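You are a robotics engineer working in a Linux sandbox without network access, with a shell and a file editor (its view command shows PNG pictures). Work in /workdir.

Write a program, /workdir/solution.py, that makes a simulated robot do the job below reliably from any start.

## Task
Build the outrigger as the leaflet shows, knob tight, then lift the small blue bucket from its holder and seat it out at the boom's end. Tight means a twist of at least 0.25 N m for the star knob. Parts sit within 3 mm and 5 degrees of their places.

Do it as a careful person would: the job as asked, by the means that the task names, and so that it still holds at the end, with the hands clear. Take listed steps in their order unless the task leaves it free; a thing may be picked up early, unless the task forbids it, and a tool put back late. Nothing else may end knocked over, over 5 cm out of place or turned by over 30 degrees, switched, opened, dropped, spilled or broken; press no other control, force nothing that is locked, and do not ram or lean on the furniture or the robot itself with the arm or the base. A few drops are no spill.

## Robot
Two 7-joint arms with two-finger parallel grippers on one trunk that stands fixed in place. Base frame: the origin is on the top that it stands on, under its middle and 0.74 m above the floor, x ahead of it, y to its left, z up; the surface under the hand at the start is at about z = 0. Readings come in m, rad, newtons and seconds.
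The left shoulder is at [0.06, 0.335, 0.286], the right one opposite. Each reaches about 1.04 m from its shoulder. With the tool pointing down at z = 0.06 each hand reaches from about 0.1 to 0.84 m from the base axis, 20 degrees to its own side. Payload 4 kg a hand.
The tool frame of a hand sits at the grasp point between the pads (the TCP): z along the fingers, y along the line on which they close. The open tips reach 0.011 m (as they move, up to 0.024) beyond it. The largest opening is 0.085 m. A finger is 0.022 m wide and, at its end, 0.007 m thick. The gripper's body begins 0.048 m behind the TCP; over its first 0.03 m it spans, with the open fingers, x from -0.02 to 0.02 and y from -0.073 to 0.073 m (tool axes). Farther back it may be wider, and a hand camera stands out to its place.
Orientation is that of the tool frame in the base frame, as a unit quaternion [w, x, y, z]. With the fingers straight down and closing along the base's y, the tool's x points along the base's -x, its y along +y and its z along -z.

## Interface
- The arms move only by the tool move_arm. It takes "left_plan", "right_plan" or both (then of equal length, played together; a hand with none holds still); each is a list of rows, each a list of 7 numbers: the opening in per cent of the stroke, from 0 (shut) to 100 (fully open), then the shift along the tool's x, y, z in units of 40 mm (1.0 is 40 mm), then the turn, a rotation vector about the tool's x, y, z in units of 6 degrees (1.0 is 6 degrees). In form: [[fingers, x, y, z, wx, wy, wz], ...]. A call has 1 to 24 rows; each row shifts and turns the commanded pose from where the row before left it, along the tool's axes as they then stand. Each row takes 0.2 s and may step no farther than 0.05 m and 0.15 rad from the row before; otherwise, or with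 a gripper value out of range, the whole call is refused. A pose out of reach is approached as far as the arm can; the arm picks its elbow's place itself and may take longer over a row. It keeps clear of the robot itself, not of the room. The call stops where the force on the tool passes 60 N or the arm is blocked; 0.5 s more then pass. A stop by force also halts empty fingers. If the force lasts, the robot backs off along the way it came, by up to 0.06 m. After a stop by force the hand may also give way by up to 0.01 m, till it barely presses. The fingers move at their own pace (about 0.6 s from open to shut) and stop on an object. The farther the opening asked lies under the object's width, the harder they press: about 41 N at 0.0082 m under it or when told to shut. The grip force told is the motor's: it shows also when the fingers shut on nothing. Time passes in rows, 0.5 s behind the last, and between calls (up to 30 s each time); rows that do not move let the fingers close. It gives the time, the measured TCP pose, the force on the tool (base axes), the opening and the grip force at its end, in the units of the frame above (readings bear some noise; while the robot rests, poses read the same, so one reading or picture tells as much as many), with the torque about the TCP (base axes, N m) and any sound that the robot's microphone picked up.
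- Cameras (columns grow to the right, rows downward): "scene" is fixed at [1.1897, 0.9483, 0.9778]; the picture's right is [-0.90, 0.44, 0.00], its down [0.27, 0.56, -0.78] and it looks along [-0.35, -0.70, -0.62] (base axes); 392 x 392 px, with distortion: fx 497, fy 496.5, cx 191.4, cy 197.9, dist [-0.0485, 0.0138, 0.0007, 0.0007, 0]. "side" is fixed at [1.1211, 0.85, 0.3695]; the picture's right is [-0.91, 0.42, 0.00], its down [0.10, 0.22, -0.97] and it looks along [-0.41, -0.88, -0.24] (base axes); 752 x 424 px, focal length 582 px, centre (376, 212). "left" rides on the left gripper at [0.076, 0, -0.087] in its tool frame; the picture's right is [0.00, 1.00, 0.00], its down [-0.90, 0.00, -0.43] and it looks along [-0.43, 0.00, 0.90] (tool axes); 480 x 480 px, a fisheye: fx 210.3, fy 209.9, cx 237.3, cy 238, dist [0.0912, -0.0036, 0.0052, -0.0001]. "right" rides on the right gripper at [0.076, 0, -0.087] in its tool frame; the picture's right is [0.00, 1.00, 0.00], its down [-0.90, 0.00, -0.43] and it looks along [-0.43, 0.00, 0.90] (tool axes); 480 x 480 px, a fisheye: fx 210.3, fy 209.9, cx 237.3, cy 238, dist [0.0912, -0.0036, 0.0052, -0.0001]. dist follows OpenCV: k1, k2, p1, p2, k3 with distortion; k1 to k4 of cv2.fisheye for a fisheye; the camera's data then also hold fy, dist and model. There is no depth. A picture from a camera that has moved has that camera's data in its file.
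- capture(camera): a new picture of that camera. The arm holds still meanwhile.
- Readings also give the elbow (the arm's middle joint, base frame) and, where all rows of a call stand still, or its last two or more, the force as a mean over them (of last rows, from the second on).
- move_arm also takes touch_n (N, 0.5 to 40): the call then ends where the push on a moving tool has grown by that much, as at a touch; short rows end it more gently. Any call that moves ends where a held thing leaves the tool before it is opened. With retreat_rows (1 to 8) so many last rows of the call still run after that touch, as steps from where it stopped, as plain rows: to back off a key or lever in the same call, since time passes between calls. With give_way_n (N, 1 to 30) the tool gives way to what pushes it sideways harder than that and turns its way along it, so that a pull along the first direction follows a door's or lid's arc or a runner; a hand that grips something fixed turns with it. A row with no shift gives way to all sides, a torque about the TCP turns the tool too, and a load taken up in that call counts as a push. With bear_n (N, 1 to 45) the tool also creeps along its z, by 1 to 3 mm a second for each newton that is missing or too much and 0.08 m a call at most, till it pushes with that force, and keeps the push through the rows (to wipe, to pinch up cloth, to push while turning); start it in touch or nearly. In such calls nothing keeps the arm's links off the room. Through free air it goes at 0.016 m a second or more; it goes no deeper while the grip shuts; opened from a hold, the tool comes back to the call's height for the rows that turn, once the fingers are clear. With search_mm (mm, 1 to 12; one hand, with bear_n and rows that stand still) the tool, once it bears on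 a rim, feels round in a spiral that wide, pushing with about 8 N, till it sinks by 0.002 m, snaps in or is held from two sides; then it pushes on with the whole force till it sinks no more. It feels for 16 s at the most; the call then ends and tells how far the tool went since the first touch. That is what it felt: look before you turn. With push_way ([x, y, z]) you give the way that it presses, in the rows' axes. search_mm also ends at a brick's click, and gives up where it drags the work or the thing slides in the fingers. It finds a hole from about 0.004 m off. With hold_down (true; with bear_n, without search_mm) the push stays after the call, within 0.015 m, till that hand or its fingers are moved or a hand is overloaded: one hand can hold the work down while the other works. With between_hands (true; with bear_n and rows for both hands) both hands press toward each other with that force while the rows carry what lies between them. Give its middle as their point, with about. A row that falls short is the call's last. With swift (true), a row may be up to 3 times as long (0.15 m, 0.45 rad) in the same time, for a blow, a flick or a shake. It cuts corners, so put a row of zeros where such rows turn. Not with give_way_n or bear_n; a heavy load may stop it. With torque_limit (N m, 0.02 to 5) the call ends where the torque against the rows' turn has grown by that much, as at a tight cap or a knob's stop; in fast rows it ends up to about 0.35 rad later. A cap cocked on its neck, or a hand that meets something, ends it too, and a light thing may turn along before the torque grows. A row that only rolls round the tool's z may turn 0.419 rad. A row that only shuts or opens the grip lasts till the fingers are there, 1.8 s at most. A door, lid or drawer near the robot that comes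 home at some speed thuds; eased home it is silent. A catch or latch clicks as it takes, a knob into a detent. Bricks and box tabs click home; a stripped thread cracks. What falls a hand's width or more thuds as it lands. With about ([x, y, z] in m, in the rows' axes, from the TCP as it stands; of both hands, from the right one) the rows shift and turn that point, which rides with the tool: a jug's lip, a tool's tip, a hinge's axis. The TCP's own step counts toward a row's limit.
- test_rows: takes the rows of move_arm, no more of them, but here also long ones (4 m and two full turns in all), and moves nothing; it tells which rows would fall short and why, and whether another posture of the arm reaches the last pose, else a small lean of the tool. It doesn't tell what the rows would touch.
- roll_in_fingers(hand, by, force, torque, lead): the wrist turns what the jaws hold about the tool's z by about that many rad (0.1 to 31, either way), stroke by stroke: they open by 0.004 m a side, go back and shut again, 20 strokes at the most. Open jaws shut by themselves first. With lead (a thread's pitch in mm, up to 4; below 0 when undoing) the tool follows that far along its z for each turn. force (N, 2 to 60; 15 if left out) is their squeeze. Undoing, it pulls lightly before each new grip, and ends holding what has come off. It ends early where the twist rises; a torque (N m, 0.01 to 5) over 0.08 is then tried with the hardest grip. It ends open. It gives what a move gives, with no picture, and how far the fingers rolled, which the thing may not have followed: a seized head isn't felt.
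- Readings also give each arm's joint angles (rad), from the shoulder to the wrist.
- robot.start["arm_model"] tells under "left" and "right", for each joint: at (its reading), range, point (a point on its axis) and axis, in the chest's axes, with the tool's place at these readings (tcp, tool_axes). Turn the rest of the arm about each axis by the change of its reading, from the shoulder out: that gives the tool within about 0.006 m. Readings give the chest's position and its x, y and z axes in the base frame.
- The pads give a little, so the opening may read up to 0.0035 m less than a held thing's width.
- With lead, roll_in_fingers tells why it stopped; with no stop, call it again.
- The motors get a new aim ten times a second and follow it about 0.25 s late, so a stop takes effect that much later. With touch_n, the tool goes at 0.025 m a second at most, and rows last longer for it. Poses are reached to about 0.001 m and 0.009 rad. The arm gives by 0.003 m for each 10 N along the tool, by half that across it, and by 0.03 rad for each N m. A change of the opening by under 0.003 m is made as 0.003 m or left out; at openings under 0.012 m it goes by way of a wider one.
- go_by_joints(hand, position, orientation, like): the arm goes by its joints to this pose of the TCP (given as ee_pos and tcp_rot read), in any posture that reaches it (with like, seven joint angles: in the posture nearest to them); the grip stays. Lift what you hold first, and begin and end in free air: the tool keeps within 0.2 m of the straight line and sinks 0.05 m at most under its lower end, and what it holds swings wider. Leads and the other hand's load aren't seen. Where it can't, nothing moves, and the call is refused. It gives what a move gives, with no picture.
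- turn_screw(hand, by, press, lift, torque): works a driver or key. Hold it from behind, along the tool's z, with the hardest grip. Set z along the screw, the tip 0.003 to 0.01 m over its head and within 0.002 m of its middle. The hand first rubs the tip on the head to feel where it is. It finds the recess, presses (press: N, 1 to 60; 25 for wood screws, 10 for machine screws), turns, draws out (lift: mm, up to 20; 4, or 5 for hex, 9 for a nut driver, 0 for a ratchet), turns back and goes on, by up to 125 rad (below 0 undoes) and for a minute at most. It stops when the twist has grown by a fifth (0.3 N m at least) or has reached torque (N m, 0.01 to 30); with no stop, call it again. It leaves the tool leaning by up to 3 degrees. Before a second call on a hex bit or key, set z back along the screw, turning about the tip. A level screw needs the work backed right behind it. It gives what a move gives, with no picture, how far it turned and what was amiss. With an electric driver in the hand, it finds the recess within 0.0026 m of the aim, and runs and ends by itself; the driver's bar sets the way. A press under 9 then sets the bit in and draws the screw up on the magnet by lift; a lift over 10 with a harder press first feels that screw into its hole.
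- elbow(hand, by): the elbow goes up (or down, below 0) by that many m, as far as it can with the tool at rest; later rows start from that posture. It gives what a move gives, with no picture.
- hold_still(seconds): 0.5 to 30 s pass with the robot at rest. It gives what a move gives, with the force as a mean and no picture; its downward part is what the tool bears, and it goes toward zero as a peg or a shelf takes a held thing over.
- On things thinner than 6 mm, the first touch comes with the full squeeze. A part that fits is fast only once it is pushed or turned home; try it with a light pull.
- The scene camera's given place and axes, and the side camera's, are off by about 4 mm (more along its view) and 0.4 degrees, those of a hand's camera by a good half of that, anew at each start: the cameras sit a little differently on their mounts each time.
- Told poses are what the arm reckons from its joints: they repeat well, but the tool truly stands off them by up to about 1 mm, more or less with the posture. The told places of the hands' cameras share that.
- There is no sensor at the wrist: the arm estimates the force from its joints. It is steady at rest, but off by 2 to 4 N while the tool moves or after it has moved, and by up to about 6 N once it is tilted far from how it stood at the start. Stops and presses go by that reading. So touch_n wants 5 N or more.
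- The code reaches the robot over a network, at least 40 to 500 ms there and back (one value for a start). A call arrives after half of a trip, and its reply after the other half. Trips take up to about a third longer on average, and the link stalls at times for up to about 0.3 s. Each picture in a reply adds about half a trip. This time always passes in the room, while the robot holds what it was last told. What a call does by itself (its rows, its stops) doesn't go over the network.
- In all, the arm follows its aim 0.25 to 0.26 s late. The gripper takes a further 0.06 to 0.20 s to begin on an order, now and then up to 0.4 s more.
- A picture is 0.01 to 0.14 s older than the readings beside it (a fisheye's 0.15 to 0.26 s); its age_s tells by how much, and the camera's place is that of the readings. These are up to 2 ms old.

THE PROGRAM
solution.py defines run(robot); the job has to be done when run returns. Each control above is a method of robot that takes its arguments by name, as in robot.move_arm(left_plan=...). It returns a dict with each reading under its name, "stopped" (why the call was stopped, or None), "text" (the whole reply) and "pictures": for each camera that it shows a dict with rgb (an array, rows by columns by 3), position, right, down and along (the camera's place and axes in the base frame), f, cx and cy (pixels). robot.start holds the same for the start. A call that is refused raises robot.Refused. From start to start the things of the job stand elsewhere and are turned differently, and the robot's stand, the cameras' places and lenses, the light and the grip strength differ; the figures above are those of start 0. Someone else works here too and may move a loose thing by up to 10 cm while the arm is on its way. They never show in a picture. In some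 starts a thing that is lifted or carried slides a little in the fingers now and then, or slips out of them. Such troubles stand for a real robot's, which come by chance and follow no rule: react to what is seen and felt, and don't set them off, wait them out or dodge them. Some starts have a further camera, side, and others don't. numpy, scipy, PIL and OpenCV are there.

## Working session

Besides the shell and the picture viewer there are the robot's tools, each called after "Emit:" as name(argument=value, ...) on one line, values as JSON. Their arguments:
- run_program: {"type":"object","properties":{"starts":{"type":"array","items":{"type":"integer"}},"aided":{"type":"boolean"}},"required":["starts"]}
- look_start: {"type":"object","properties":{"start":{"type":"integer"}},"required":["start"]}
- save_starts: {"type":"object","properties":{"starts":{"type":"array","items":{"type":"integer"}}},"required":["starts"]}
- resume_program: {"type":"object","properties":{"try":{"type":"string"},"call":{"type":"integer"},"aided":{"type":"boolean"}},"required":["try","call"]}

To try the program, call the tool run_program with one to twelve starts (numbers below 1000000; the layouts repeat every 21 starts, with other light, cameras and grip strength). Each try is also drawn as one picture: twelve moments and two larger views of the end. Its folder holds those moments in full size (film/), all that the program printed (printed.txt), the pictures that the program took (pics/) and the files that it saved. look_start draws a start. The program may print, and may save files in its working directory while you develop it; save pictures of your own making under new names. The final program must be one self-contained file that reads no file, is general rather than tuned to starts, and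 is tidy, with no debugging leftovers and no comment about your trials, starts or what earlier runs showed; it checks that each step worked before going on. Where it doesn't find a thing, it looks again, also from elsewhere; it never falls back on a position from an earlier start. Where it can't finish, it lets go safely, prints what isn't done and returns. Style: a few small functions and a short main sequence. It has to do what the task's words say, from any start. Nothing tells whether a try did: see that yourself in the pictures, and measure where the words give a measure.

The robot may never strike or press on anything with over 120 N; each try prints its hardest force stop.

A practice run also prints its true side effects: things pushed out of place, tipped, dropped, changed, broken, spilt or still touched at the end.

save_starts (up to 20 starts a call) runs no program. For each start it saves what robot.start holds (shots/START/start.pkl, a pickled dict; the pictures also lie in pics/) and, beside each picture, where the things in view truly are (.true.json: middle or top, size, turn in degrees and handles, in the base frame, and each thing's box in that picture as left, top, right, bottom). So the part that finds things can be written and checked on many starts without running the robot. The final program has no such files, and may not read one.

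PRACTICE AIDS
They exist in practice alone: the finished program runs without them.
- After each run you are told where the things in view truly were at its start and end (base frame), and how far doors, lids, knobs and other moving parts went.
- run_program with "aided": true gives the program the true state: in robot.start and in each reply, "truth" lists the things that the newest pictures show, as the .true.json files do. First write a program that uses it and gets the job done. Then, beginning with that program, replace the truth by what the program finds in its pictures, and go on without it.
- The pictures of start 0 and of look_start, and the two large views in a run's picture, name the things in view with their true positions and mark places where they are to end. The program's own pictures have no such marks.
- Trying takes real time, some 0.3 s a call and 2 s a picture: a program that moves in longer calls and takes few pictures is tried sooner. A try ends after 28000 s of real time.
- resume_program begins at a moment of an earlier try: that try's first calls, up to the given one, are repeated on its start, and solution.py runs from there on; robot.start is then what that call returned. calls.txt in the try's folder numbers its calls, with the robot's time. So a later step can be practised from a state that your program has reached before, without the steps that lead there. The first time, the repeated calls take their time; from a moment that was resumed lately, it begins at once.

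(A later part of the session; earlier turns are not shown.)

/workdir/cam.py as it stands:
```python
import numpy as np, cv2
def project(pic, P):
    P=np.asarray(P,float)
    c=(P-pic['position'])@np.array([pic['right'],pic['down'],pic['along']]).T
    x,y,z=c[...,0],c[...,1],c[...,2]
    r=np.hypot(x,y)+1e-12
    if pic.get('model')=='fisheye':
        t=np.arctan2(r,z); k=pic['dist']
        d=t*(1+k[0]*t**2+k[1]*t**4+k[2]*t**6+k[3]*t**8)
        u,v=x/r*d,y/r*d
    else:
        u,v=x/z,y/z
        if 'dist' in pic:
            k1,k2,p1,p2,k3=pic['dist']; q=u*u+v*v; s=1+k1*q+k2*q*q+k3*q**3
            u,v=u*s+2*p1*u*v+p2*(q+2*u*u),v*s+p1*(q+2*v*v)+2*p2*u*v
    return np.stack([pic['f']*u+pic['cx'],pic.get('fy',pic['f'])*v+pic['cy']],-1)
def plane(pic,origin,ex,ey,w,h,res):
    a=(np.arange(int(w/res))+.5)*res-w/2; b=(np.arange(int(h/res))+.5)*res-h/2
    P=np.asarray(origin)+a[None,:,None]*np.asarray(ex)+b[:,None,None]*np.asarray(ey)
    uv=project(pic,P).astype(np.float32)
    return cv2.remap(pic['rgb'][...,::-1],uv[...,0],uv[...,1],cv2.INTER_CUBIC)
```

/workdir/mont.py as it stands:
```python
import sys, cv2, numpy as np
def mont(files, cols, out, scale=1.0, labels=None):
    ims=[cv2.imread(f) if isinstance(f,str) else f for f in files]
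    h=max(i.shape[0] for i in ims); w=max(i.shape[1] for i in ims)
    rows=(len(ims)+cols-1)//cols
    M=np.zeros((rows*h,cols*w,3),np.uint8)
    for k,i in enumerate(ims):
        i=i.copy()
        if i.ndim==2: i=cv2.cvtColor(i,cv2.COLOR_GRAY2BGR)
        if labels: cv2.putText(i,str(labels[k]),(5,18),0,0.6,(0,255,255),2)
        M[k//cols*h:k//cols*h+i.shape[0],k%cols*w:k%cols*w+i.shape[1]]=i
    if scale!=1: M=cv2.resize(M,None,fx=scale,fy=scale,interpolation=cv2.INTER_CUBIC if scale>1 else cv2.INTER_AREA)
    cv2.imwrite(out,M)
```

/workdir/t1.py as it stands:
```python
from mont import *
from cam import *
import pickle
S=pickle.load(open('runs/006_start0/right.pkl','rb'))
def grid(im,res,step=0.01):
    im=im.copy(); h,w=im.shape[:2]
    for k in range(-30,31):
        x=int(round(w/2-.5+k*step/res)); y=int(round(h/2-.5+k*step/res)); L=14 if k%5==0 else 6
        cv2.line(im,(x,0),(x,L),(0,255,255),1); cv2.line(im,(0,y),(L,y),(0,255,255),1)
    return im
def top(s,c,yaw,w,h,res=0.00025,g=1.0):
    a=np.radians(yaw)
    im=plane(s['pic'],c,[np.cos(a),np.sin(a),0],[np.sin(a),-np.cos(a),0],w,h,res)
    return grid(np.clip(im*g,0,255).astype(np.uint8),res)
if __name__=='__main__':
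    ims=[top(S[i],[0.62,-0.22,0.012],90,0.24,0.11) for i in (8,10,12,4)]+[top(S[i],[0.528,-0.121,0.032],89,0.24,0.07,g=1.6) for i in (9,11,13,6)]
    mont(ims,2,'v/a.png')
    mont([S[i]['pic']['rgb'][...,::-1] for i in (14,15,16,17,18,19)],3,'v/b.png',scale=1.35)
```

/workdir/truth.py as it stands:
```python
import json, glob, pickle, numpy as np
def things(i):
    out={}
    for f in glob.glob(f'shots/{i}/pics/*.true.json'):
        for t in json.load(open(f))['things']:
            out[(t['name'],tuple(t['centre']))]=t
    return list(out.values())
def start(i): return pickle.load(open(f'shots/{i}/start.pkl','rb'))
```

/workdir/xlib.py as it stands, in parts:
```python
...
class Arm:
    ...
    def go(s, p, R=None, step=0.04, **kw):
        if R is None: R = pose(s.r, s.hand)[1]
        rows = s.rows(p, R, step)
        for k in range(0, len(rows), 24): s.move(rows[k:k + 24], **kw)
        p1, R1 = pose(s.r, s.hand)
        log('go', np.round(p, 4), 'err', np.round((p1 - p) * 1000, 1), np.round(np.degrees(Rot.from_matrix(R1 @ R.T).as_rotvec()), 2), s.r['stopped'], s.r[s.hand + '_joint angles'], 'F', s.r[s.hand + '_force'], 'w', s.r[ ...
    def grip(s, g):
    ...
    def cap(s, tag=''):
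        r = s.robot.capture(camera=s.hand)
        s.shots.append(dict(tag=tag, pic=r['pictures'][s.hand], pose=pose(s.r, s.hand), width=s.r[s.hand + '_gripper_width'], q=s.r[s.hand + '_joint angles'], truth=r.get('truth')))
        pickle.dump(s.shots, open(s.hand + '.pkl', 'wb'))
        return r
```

View /workdir/v/a.png

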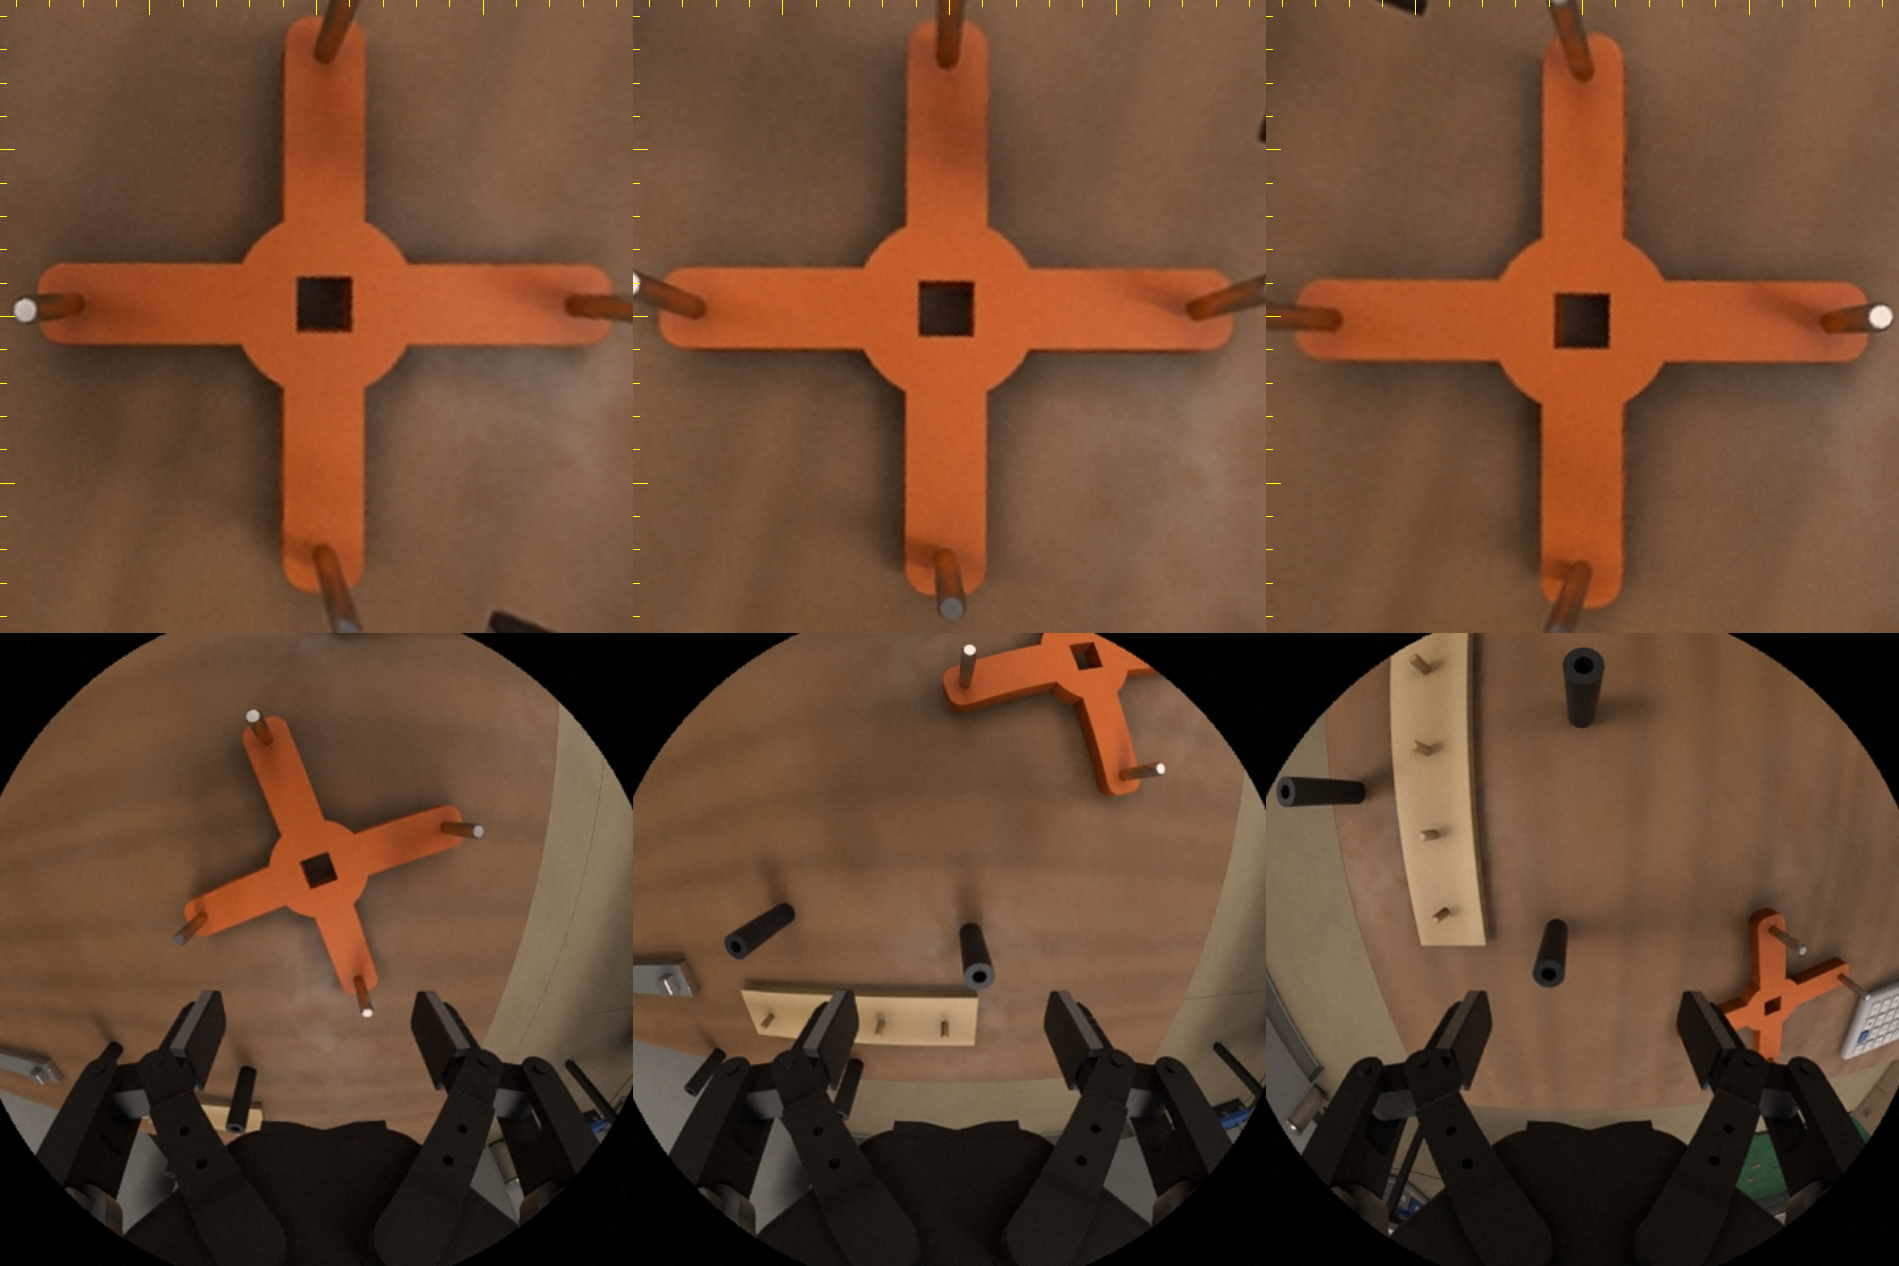

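View /workdir/v/b.png

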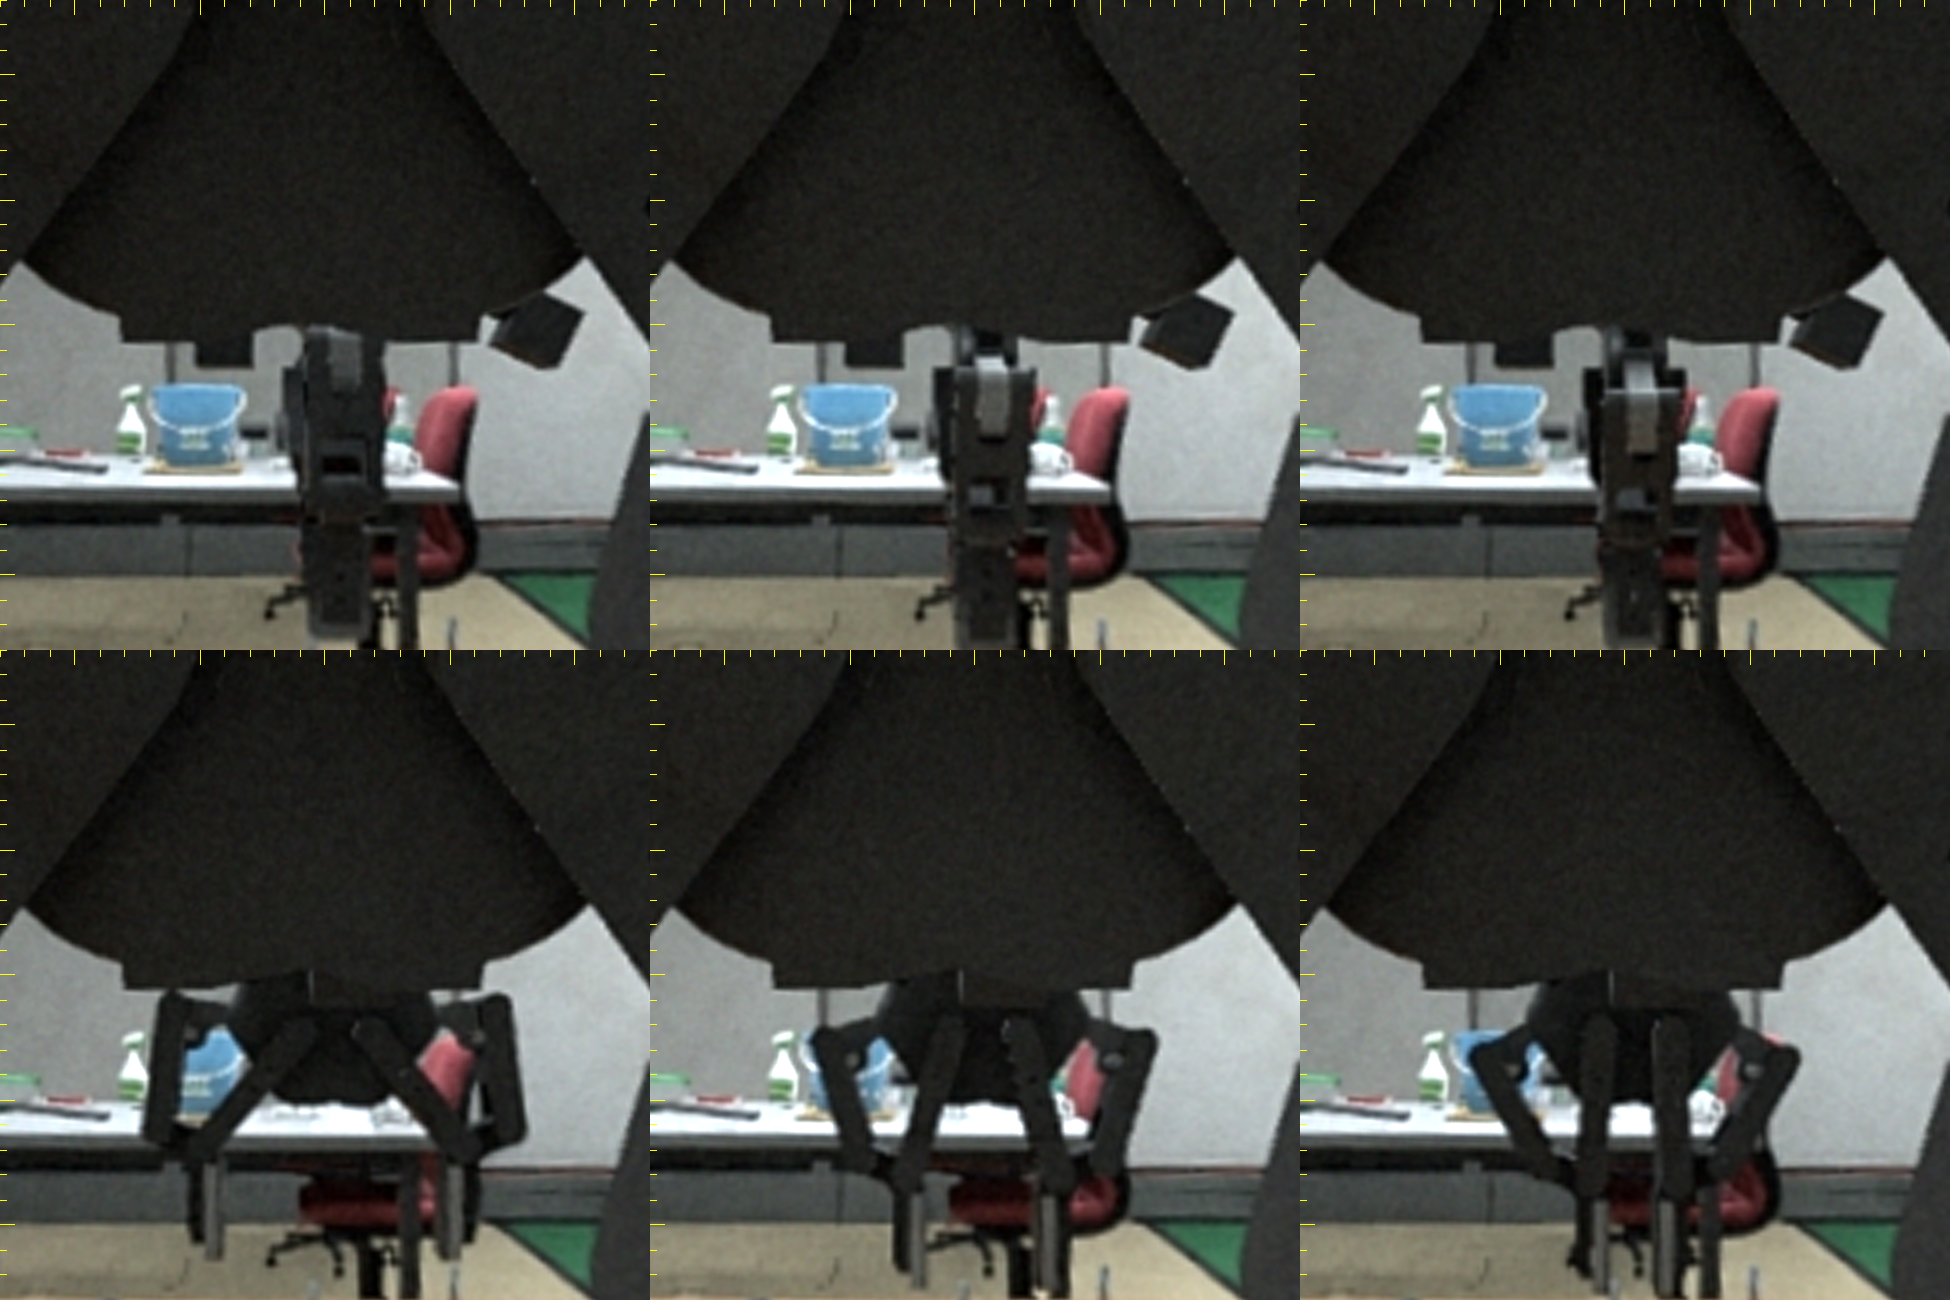

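```bash
cd /workdir; mkdir -p src; cat > src/a_geom.py <<'EOF'
import cv2
import numpy as np
from scipy.spatial.transform import Rotation

UP = np.array([0.0, 0.0, 1.0])
inv = np.linalg.inv


def frame(x=0.0, y=0.0, z=0.0, yaw=0.0, pitch=0.0, roll=0.0):
    """A 4x4 pose from a place (m) and turns about z, y and x (degrees)."""
    pose = np.eye(4)
    pose[:3, :3] = Rotation.from_euler("ZYX", [yaw, pitch, roll], degrees=True).as_matrix()
    pose[:3, 3] = x, y, z
    return pose


def nudge(step):
    """A 4x4 pose from a shift and a rotation vector."""
    pose = np.eye(4)
    pose[:3, :3] = Rotation.from_rotvec(step[3:]).as_matrix()
    pose[:3, 3] = step[:3]
    return pose


def difference(a, b):
    """The shift and rotation vector that lead from pose a to pose b, in a's axes."""
    step = inv(a) @ b
    return np.r_[step[:3, 3], Rotation.from_matrix(step[:3, :3]).as_rotvec()]


def apply(pose, points):
    return points @ np.swapaxes(pose[..., :3, :3], -1, -2) + (pose[..., None, :3, 3] if pose.ndim > 2 else pose[:3, 3])


def heading(pose):
    return np.degrees(np.arctan2(pose[1, 0], pose[0, 0]))


def length(vectors):
    return np.linalg.norm(vectors, axis=-1)
EOF
cat > fitlib.py <<'EOF'
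exec(open('/workdir/src/a_geom.py').read())
from cam import project
import pickle
def polygon(corners, z, step=0.003):
    c=np.array(corners,float); out=[]
    for a,b in zip(c,np.roll(c,-1,0)):
        n=max(1,int(round(length(b-a)/step)))
        out.append(a+(b-a)*np.arange(n)[:,None]/n)
    p=np.vstack(out); return np.c_[p,np.full(len(p),z)]
def rect(x,y,l,w,z): return polygon([(x-l/2,y-w/2),(x+l/2,y-w/2),(x+l/2,y+w/2),(x-l/2,y+w/2)],z)
def circle(x,y,r,z,n=20):
    a=np.arange(n)*2*np.pi/n; r=r/np.cos(np.pi/n)
    return np.c_[x+r*np.cos(a),y+r*np.sin(a),np.full(n,z)]
def segs(loops):
    return np.vstack([np.stack([l,np.roll(l,-1,0)],1) for l in loops])
def silhouette(top,bottom,eye):
    nt,nb=np.roll(top,-1,0),np.roll(bottom,-1,0)
    facing=np.einsum('ij,ij->i',np.cross(bottom-top,nt-top),eye-top)>0
    out=[np.stack([top,nt],1)[facing!=(eye[2]>top[0,2])],np.stack([bottom,nb],1)[facing!=(eye[2]<bottom[0,2])]]
    for k in np.flatnonzero(facing!=np.roll(facing,1)):
        line=np.linspace(top[k],bottom[k],max(2,int(length(top[k]-bottom[k])/0.004)))
        s=np.stack([line[:-1],line[1:]],1)
        out.append(s if facing[k] else s[:,::-1])
    return np.vstack(out)
def camT(pic):
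    T=np.eye(4); T[:3,:3]=Rotation.from_matrix(np.array([pic['right'],pic['down'],pic['along']]).T).as_matrix(); T[:3,3]=pic['position']; return T
def lens(pic,c):
    return project(dict(pic,position=np.zeros(3),right=[1,0,0],down=[0,1,0],along=[0,0,1]),c)
def find_edges(pic,uv,nrm,reach,mask=None):
    img=pic.setdefault('_f',cv2.GaussianBlur(pic['rgb'].astype(np.float32),(0,0),0.6))
    t=np.arange(-reach-1,reach+1.01,0.25)
    tan=nrm[:,::-1]*[1,-1]
    prof=0
    for s in (-1,0,1):
        P=(uv[:,None]+t[None,:,None]*nrm[:,None]+s*tan[:,None]).astype(np.float32)
        prof=prof+cv2.remap(img,P[...,0],P[...,1],cv2.INTER_CUBIC)/3
    g=length(prof[:,4:]-prof[:,:-4]); tt=t[2:-2]
    k=np.argmax(g[:,1:-1]*np.exp(-0.5*(tt[1:-1]/reach)**2),1)+1
    i=np.arange(len(k))
    for _ in range(2): k=np.clip(k+(g[i,k+1]>g[i,k])*1-(g[i,k-1]>g[i,k])*1,1,len(tt)-2)
    a,b,c=g[i,k-1],g[i,k],g[i,k+1]
    ok=(b>=a)&(b>=c)&(b>6)
    off=tt[k]+0.25*0.5*(a-c)/np.minimum(a-2*b+c,-1e-6)*ok
    ok&=(uv>8).all(1)&(uv<472).all(1)&(length(uv-[pic['cx'],pic['cy']])<258)
    if mask is not None: ok&=~mask[np.clip(uv[:,1].astype(int),0,479),np.clip(uv[:,0].astype(int),0,479)]
    return off,ok*np.minimum(b/25,1)
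def gmask(pic):
    m=np.zeros((480,480),np.uint8)
    half=np.array([(175,255),(175,345),(240,345),(240,480),(0,480),(0,380),(60,300),(110,295),(140,255)])
    cv2.fillPoly(m,[half],1); cv2.fillPoly(m,[half*[-1,1]+[480,0]],1)
    return m>0
def solve(problems,x,sigma,reaches=(8,5,3,2,2),verbose=False,show=None):
    """problems: list of (pic, f(x)->segments in camera frame, mask)"""
    x=np.array(x,float); x0=x.copy(); sigma=np.array(sigma,float)
    for reach in reaches:
        Js,rs,ws=[],[],[]
        for pic,f,mask in problems:
            g=f(x); S=lens(pic,g(x)); uv=S.mean(1); d=S[:,1]-S[:,0]; n=d[:,::-1]*[1,-1]/(length(d)[:,None]+1e-9)
            off,w=find_edges(pic,uv,n,reach,mask)
            J=np.stack([((lens(pic,g(x+1e-5*e)).mean(1)-uv)*n).sum(1)/1e-5 for e in np.eye(len(x))],1)
            Js.append(J); rs.append(off); ws.append(w)
        J,r,w=np.vstack(Js),np.concatenate(rs),np.concatenate(ws)
        dx=np.zeros(len(x))
        for it in range(6):
            u=w/(1+((r-J@dx)/(reach*0.2 if it else reach))**2)/0.3**2
            H=J.T@(J*u[:,None])+np.diag(sigma**-2.)
            dx=np.linalg.solve(H,J.T@(u*r)-(x-x0)/sigma**2)
        x+=dx
    res=r-J@dx
    if verbose:
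        k=0
        for rr,ww in zip(rs,ws):
            e=res[k:k+len(rr)][ww>0]; k+=len(rr)
            print('   n',len(e),'med|e| %.2f mean %.2f'%(np.median(abs(e)),np.median(e)),end=';')
        print()
    return x,np.sqrt(np.diag(inv(H)))
EOF
cat > t4.py <<'EOF'
from fitlib import *
np.set_printoptions(precision=2,suppress=True,linewidth=200)
S=pickle.load(open('runs/006_start0/right.pkl','rb'))
def riser(g,eye):
    return np.vstack([silhouette(rect(0,0,.19,.036,.032),rect(0,0,.19,.036,0),eye),segs([circle(s*.045,0,.0045,.032) for s in(-1,1)])])
# per-view free 6-dof fit of the riser: residuals tell whether the lens data are right
for i in (9,11,13,6,4,8,12,7):
    pic=S[i]['pic']; C=inv(camT(pic)); T0=frame(.528,-.121,0,89.6)
    def f(x):
        s=riser(None,apply(inv(C@T0@nudge(x)),np.zeros(3)))
        return lambda x: apply(C@T0@nudge(x),s)
    x,sd=solve([(pic,f,gmask(pic))],np.zeros(6),[.01]*3+[.02]*3,verbose=True)
    print(i,x[:3]*1000,np.degrees(x[3:]),sd[:3]*1000,np.degrees(sd[3:]))
# joint: hand-eye + riser + plate geometry
def plate(g):
    return segs([rect(0,0,.218+g[0],.083+g[1],0),rect(.02+g[2],-.031+g[3],.07+g[4],.016+g[5],0)])
P=[]
for i in (2,4,6,7,8,9,10,11,12,13,1,3):
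    pic=S[i]['pic']; C=inv(camT(pic))
    def f(x,C=C):
        T=lambda x: inv(nudge(x[:6]))@C@frame(.528,-.121,0,89.6)@nudge(np.r_[x[6:8],0,0,0,x[8]])
        s=riser(None,apply(inv(T(x)),np.zeros(3)))
        return lambda x: apply(T(x),s)
    def f2(x,C=C):
        def g(x):
            T=inv(nudge(x[:6]))@C@frame(.6065,-.221,.012,90)@nudge(np.r_[x[9:12],0,0,x[12]])
            a=segs([rect(0,0,.218,.083,0)])*[1+x[13]/.218,1+x[14]/.083,1]
            b=segs([rect(0,0,.07,.016,0)])*[1+x[17]/.07,1+x[18]/.016,1]+[.02+x[15],-.031+x[16],0]
            return apply(T,np.vstack([a,b]))
        return g
    P+=[(pic,f,gmask(pic)),(pic,f2,gmask(pic))]
x,sd=solve(P,np.zeros(19),[.004]*3+[.01]*3+[.01,.01,.02]+[.01,.01,.005,.02]+[.003]*6,verbose=True,reaches=(8,8,5,3,2,2))
print('handeye',x[:3]*1000,np.degrees(x[3:6]),'riser',x[6:8]*1000,np.degrees(x[8]),'plate',x[9:12]*1000,np.degrees(x[12]),'geom',x[13:]*1000)
print(sd*1000)
np.save('he0_right.npy',x[:6])
EOF
time python3 t4.py
```

```text
   n 188 med|e| 0.11 mean 0.02;
9 [-0.86 -2.18  0.99] [-0.19 -0.07  0.16] [0.04 0.05 0.07] [0.12 0.07 0.03]
   n 185 med|e| 0.15 mean 0.01;
11 [ 2.96 -1.05  0.8 ] [ 0.21 -0.26 -0.  ] [0.04 0.23 0.08] [0.44 0.08 0.02]
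   n 197 med|e| 0.12 mean 0.01;
13 [2.32 2.58 1.22] [ 0.16 -0.22  0.09] [0.04 0.06 0.07] [0.14 0.07 0.03]
   n 204 med|e| 0.12 mean 0.04;
6 [-0.89 -3.53  0.46] [-0.68 -0.02  0.19] [0.05 0.05 0.1 ] [0.14 0.09 0.04]
   n 204 med|e| 0.10 mean 0.04;
4 [-1.22 -2.14  0.26] [-0.01  0.08  0.1 ] [0.06 0.06 0.12] [0.15 0.09 0.05]
   n 157 med|e| 0.11 mean 0.08;
8 [-1.77 -1.24 -0.02] [0.16 0.01 0.14] [0.1  0.14 0.17] [0.27 0.1  0.08]
   n 182 med|e| 0.10 mean 0.03;
12 [1.46 1.45 0.81] [-0.07  0.08  0.01] [0.1  0.07 0.16] [0.16 0.09 0.04]
   n 183 med|e| 0.13 mean 0.07;
7 [-1.91 -2.33 -0.52] [0.23 0.15 0.1 ] [0.1  0.15 0.24] [0.3  0.17 0.11]
   n 156 med|e| 0.55 mean -0.10;   n 222 med|e| 0.80 mean -0.52;   n 204 med|e| 0.15 mean 0.02;   n 244 med|e| 0.40 mean 0.31;   n 202 med|e| 0.93 mean -0.29;   n 176 med|e| 1.08 mean 0.13;   n 183 med|e| 0.52 mean -0.15;   n 254 med|e| 0.33 mean -0.05;   n 158 med|e| 0.42 mean 0.31;   n 248 med|e| 0.38 mean 0.05;   n 189 med|e| 0.23 mean -0.10;   n 230 med|e| 0.11 mean -0.05;   n 162 med|e| 0.46 mean 0.08;   n 248 med|e| 1.04 mean 0.88;   n 180 med|e| 0.31 mean -0.09;   n 135 med|e| 0.28 mean 0.09;   n 184 med|e| 0.65 mean -0.00;   n 257 med|e| 0.30 mean -0.07;   n 197 med|e| 0.26 mean -0.15;   n 172 med|e| 0.17 mean -0.01;   n 197 med|e| 0.20 mean 0.07;   n 137 med|e| 0.13 mean 0.04;   n 168 med|e| 0.17 mean 0.11;   n 140 med|e| 0.60 mean -0.12;
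handeye [-1.36  1.32  1.01] [-0.12 -0.04  0.05] riser [0.37 0.09] -0.013617854260716726 plate [ 1.08  0.52 -1.54] 0.08518313426967584 geom [ 2.68  0.76  2.41 -2.44 -4.99  0.92]
[0.03 0.03 0.03 0.18 0.14 0.1  0.02 0.01 0.22 0.02 0.01 0.04 0.19 0.05 0.02 0.05 0.03 0.1  0.05]
real	0m3.382s
user	0m2.928s
sys	0m0.481s
```

```bash
cd /workdir; cat > t4.py <<'EOF'
from fitlib import *
np.set_printoptions(precision=2,suppress=True,linewidth=200)
S=pickle.load(open('runs/006_start0/right.pkl','rb'))
def riser(g,eye):
    return np.vstack([silhouette(rect(0,0,.19,.036,.032),rect(0,0,.19,.036,0),eye),segs([circle(s*.045,0,.0045,.032) for s in(-1,1)])])
P=[]
for i in (4,6,7,8,9,10,11,12,13):
    pic=S[i]['pic']; C=inv(camT(pic))
    def f(x,C=C):
        T=lambda x: inv(nudge(x[:6]))@C@frame(.528,-.121,0,89.6)@nudge(np.r_[x[6:9],0,0,x[9]])
        s=riser(None,apply(inv(T(x)),np.zeros(3)))
        return lambda x: apply(T(x),s)
    P+=[(pic,f,gmask(pic))]
x,sd=solve(P,np.zeros(10),[.004]*3+[.01]*3+[.01,.01,.0001,.02],verbose=True,reaches=(8,8,5,3,2,2))
print('handeye',x[:3]*1000,np.degrees(x[3:6]),'riser',x[6:9]*1000,np.degrees(x[9]))
he=x[:6]; np.save('he0_right.npy',he)
for i in (4,6,7,8,9,10,11,12,13):
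    pic=S[i]['pic']; C=inv(camT(pic)@nudge(he)); T0=frame(.528,-.121,0,89.6)
    def f(x):
        s=riser(None,apply(inv(C@T0@nudge(x)),np.zeros(3)))
        return lambda x: apply(C@T0@nudge(x),s)
    x,sd=solve([(pic,f,gmask(pic))],np.zeros(6),[.01]*3+[.02]*3)
    print(i,x[:3]*1000,np.degrees(x[3:]))
for i in (2,4,7,8,10,12):
    pic=S[i]['pic']; C=inv(camT(pic)@nudge(he))
    def f2(x):
        def g(x):
            T=C@frame(.6065,-.221,.012,90)@nudge(np.r_[x[0:2],0,0,0,x[2]])
            a=segs([rect(0,0,.219,.083,0)])*[1+x[3]/.219,1+x[4]/.083,1]
            b=segs([rect(0,0,.07,.0155,0)])*[1+x[7]/.07,1+x[8]/.0155,1]+[.02+x[5],-.0305+x[6],0]
            return apply(T,np.vstack([a,b]))
        return g
    x,sd=solve([(pic,f2,gmask(pic))],np.zeros(9),[.01,.01,.02]+[.0003]*6,reaches=(4,3,2,2,2),verbose=True)
    print(i,x[:2]*1000,np.degrees(x[2]).round(2),x[3:]*1000)
from t1 import top,grid,mont
def fixed(s):
    T=camT(s['pic'])@nudge(he); return dict(pic=dict(s['pic'],position=T[:3,3],right=T[:3,0],down=T[:3,1],along=T[:3,2]))
ims=[top(fixed(S[i]),[.755,-.159,.012],93,.33,.05,res=.00017) for i in (14,15,16)]
k=np.hstack([top(fixed(S[17]),[.773,-.427,.018],-78,.06,.05,res=.00017),top(fixed(S[16]),[.748,-.022,.025],93,.06,.05,res=.00017),top(fixed(S[8]),[.6065,-.266,.078],90,.05,.05,res=.00017),top(fixed(S[10]),[.6065,-.266,.078],90,.05,.05,res=.00017),top(fixed(S[8]),[.6065,-.176,.058],90,.05,.05,res=.00017),top(fixed(S[12]),[.6065,-.176,.058],90,.05,.05,res=.00017)])
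mont(ims+[k],1,'v/a.png')
EOF
time python3 t4.py
```

```text
   n 204 med|e| 0.14 mean 0.07;   n 204 med|e| 0.32 mean 0.02;   n 183 med|e| 0.29 mean -0.01;   n 159 med|e| 0.25 mean 0.12;   n 188 med|e| 0.25 mean 0.09;   n 162 med|e| 0.19 mean 0.09;   n 182 med|e| 0.31 mean 0.00;   n 145 med|e| 2.06 mean -0.44;   n 196 med|e| 0.17 mean -0.08;
handeye [-0.49  0.97  1.81] [-0.24 -0.45  0.23] riser [ 0.5   0.13 -0.22] -0.27867688830080195
4 [0.03 0.18 0.03] [ 0.26 -0.07 -0.37]
6 [ 0.19 -0.26 -0.16] [-0.41 -0.17 -0.28]
7 [ 0.39  0.08 -0.69] [ 0.49 -0.08 -0.29]
8 [ 0.7   0.55 -0.12] [ 0.42 -0.29 -0.26]
9 [ 0.81  0.17 -0.05] [ 0.04 -0.37 -0.23]
10 [ 0.67  0.51 -0.69] [ 0.58 -0.06 -0.58]
11 [ 0.6   0.6  -0.26] [ 0.48 -0.01 -0.4 ]
12 [ 0.29 -1.75 -1.13] [-0.32  0.37 -0.39]
13 [0.66 0.2  0.18] [-0.08  0.07 -0.3 ]
   n 227 med|e| 0.07 mean -0.00;
2 [-0.1  -0.35] -0.28 [-0.02 -0.15  0.53 -0.36  0.39  0.44]
   n 258 med|e| 0.07 mean -0.00;
4 [1.01 1.67] -0.29 [-1.67 -0.58 -0.62 -1.63  0.02  2.53]
   n 251 med|e| 0.12 mean 0.02;
7 [1.31 0.2 ] -0.21 [-1.57  0.09 -0.51 -2.78 -0.2   0.65]
   n 256 med|e| 0.10 mean -0.01;
8 [1.52 0.61] -0.0 [-1.34  0.05 -0.44 -1.39 -0.07  3.36]
   n 257 med|e| 0.12 mean 0.00;
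10 [1.69 1.82] -0.39 [-2.12 -0.58 -0.54 -1.5  -0.43  2.56]
   n 258 med|e| 0.11 mean 0.01;
12 [0.55 0.18] -0.27 [-1.09 -0.07  0.22 -1.87  0.03  2.24]
real	0m2.090s
user	0m1.448s
sys	0m0.305s
```

View /workdir/v/a.png

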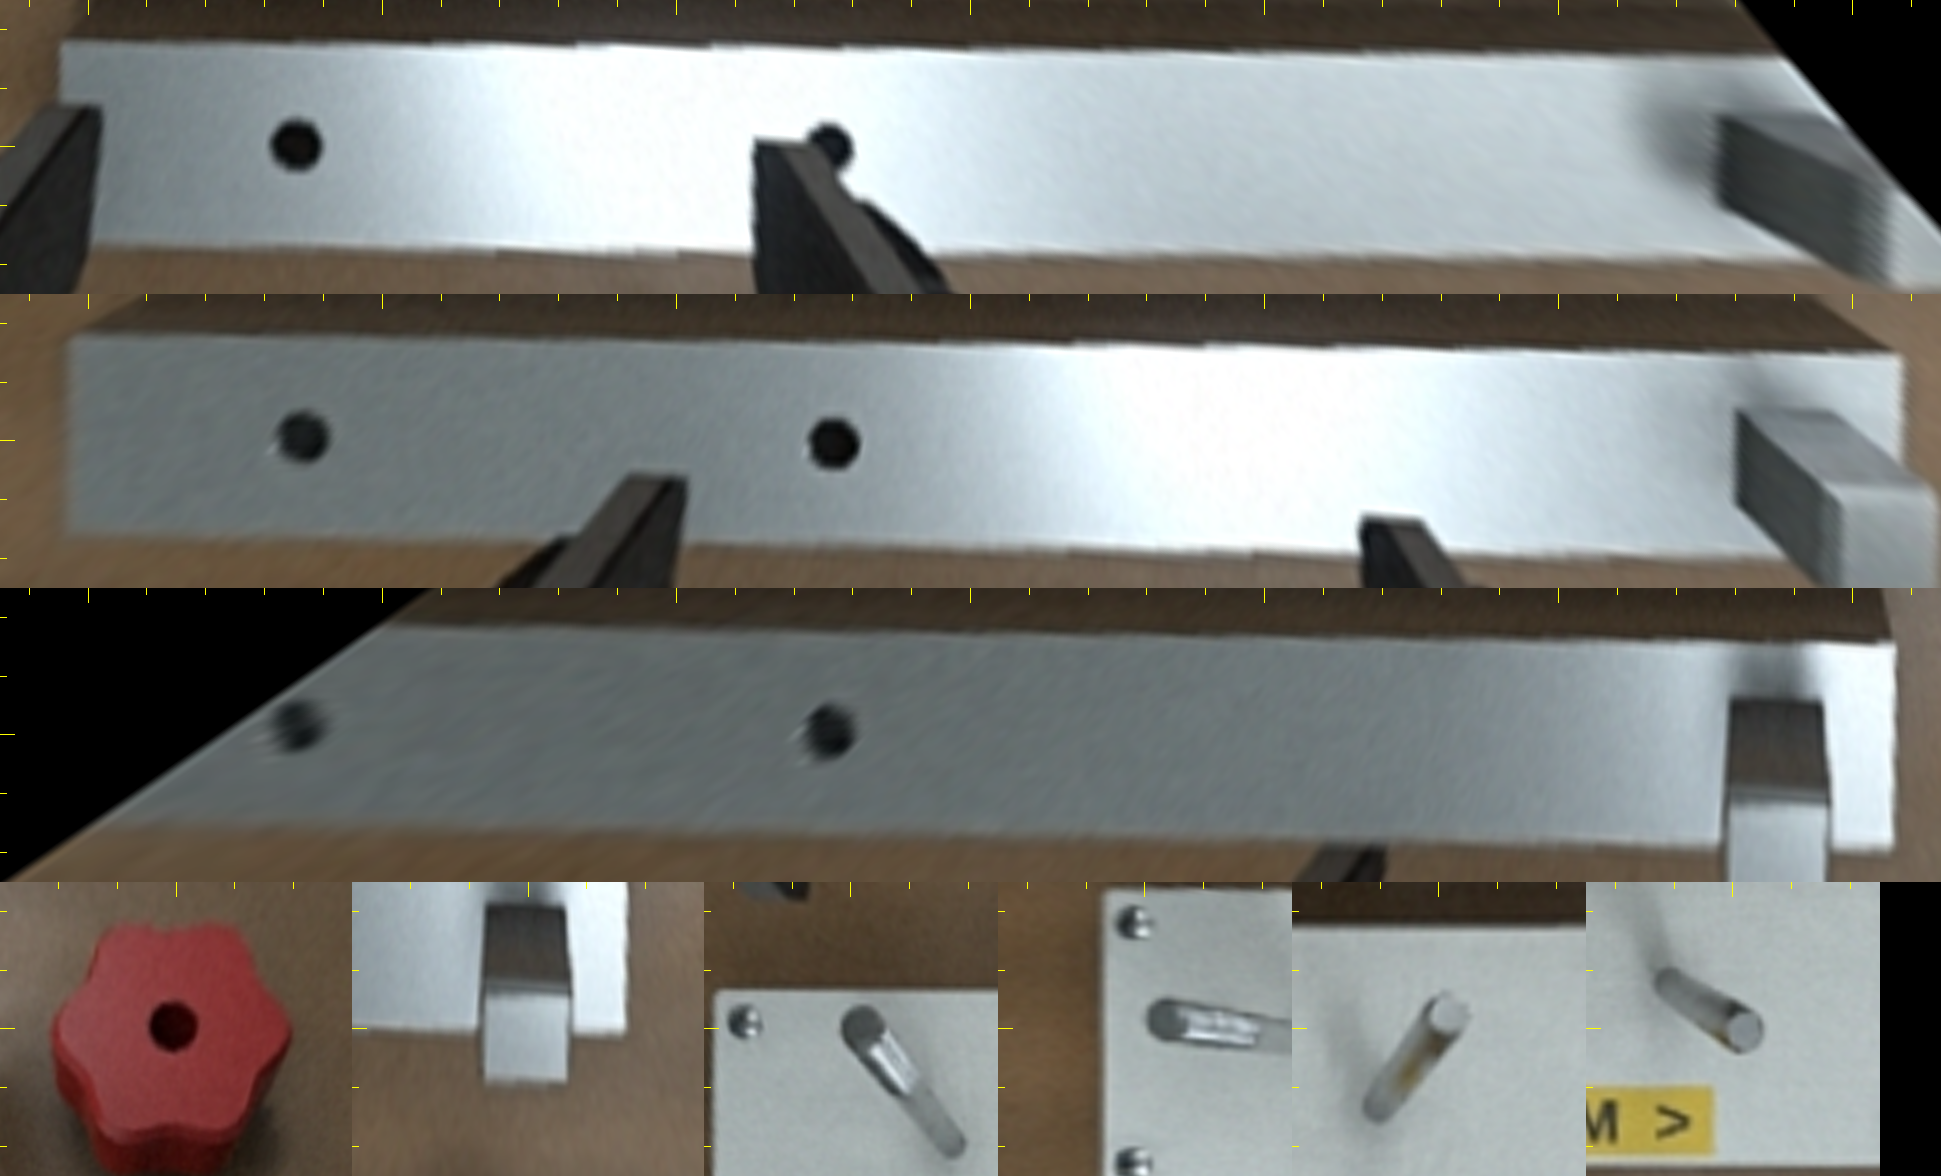

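```bash
cd /workdir; cat > t5.py <<'EOF'
from fitlib import *
from truth import *
from xlib import pose
np.set_printoptions(precision=2,suppress=True,linewidth=200)
A=[];I=[]
for i in range(40):
    s=start(i)
    for h in ('left','right'):
        p,R=pose(s,h); T=np.eye(4); T[:3,:3]=R; T[:3,3]=p
        pic=s['pictures'][h]; M=inv(T)@camT(pic)
        A.append(np.r_[M[:3,3]*1000,Rotation.from_matrix(M[:3,:3]).as_euler('YXZ',degrees=True)])
        I.append([pic['f'],pic['fy'],pic['cx'],pic['cy'],*np.array(pic['dist'])*100,s[h+'_gripper_width']*1000])
A=np.array(A);I=np.array(I); print(A.mean(0),A.std(0),A[:4]); print(I.mean(0),I.std(0),I.min(0),I.max(0))
im=start(5)['pictures']['right']['rgb'][255:480,0:260,::-1]
im=cv2.resize((255*(im/255.)**0.55).astype(np.uint8),None,fx=6,fy=6,interpolation=cv2.INTER_CUBIC)
for u in range(0,260,20): cv2.putText(im,str(u),(u*6+3,12),0,0.45,(0,0,255),1); cv2.line(im,(u*6+3,0),(u*6+3,1350),(0,255,255),1)
for v in range(260,480,20): cv2.putText(im,str(v),(0,(v-255)*6),0,0.45,(0,0,255),1); cv2.line(im,(0,(v-255)*6+3),(1560,(v-255)*6+3),(0,255,255),1)
cv2.imwrite('v/a.png',im)
EOF
python3 t5.py
```

```text
[ 75.65  -0.   -86.7  -25.48   0.01  90.  ] [0.87 0.84 0.55 0.04 0.05 0.07] [[ 74.9    0.45 -86.7  -25.55  -0.05  90.06]
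 [ 75.83  -0.65 -87.05 -25.5   -0.05  90.08]
 [ 74.77   0.45 -86.05 -25.54  -0.01  89.9 ]
 [ 76.57  -0.95 -87.15 -25.54  -0.02  89.94]]
[210.3  209.9  237.3  238.     9.12  -0.36   0.52  -0.01  85.21] [0.   0.   0.   0.   0.   0.   0.   0.   0.09] [210.3  209.9  237.3  238.     9.12  -0.36   0.52  -0.01  85.  ] [210.3  209.9  237.3  238.     9.12  -0.36   0.52  -0.01  85.3 ]
```

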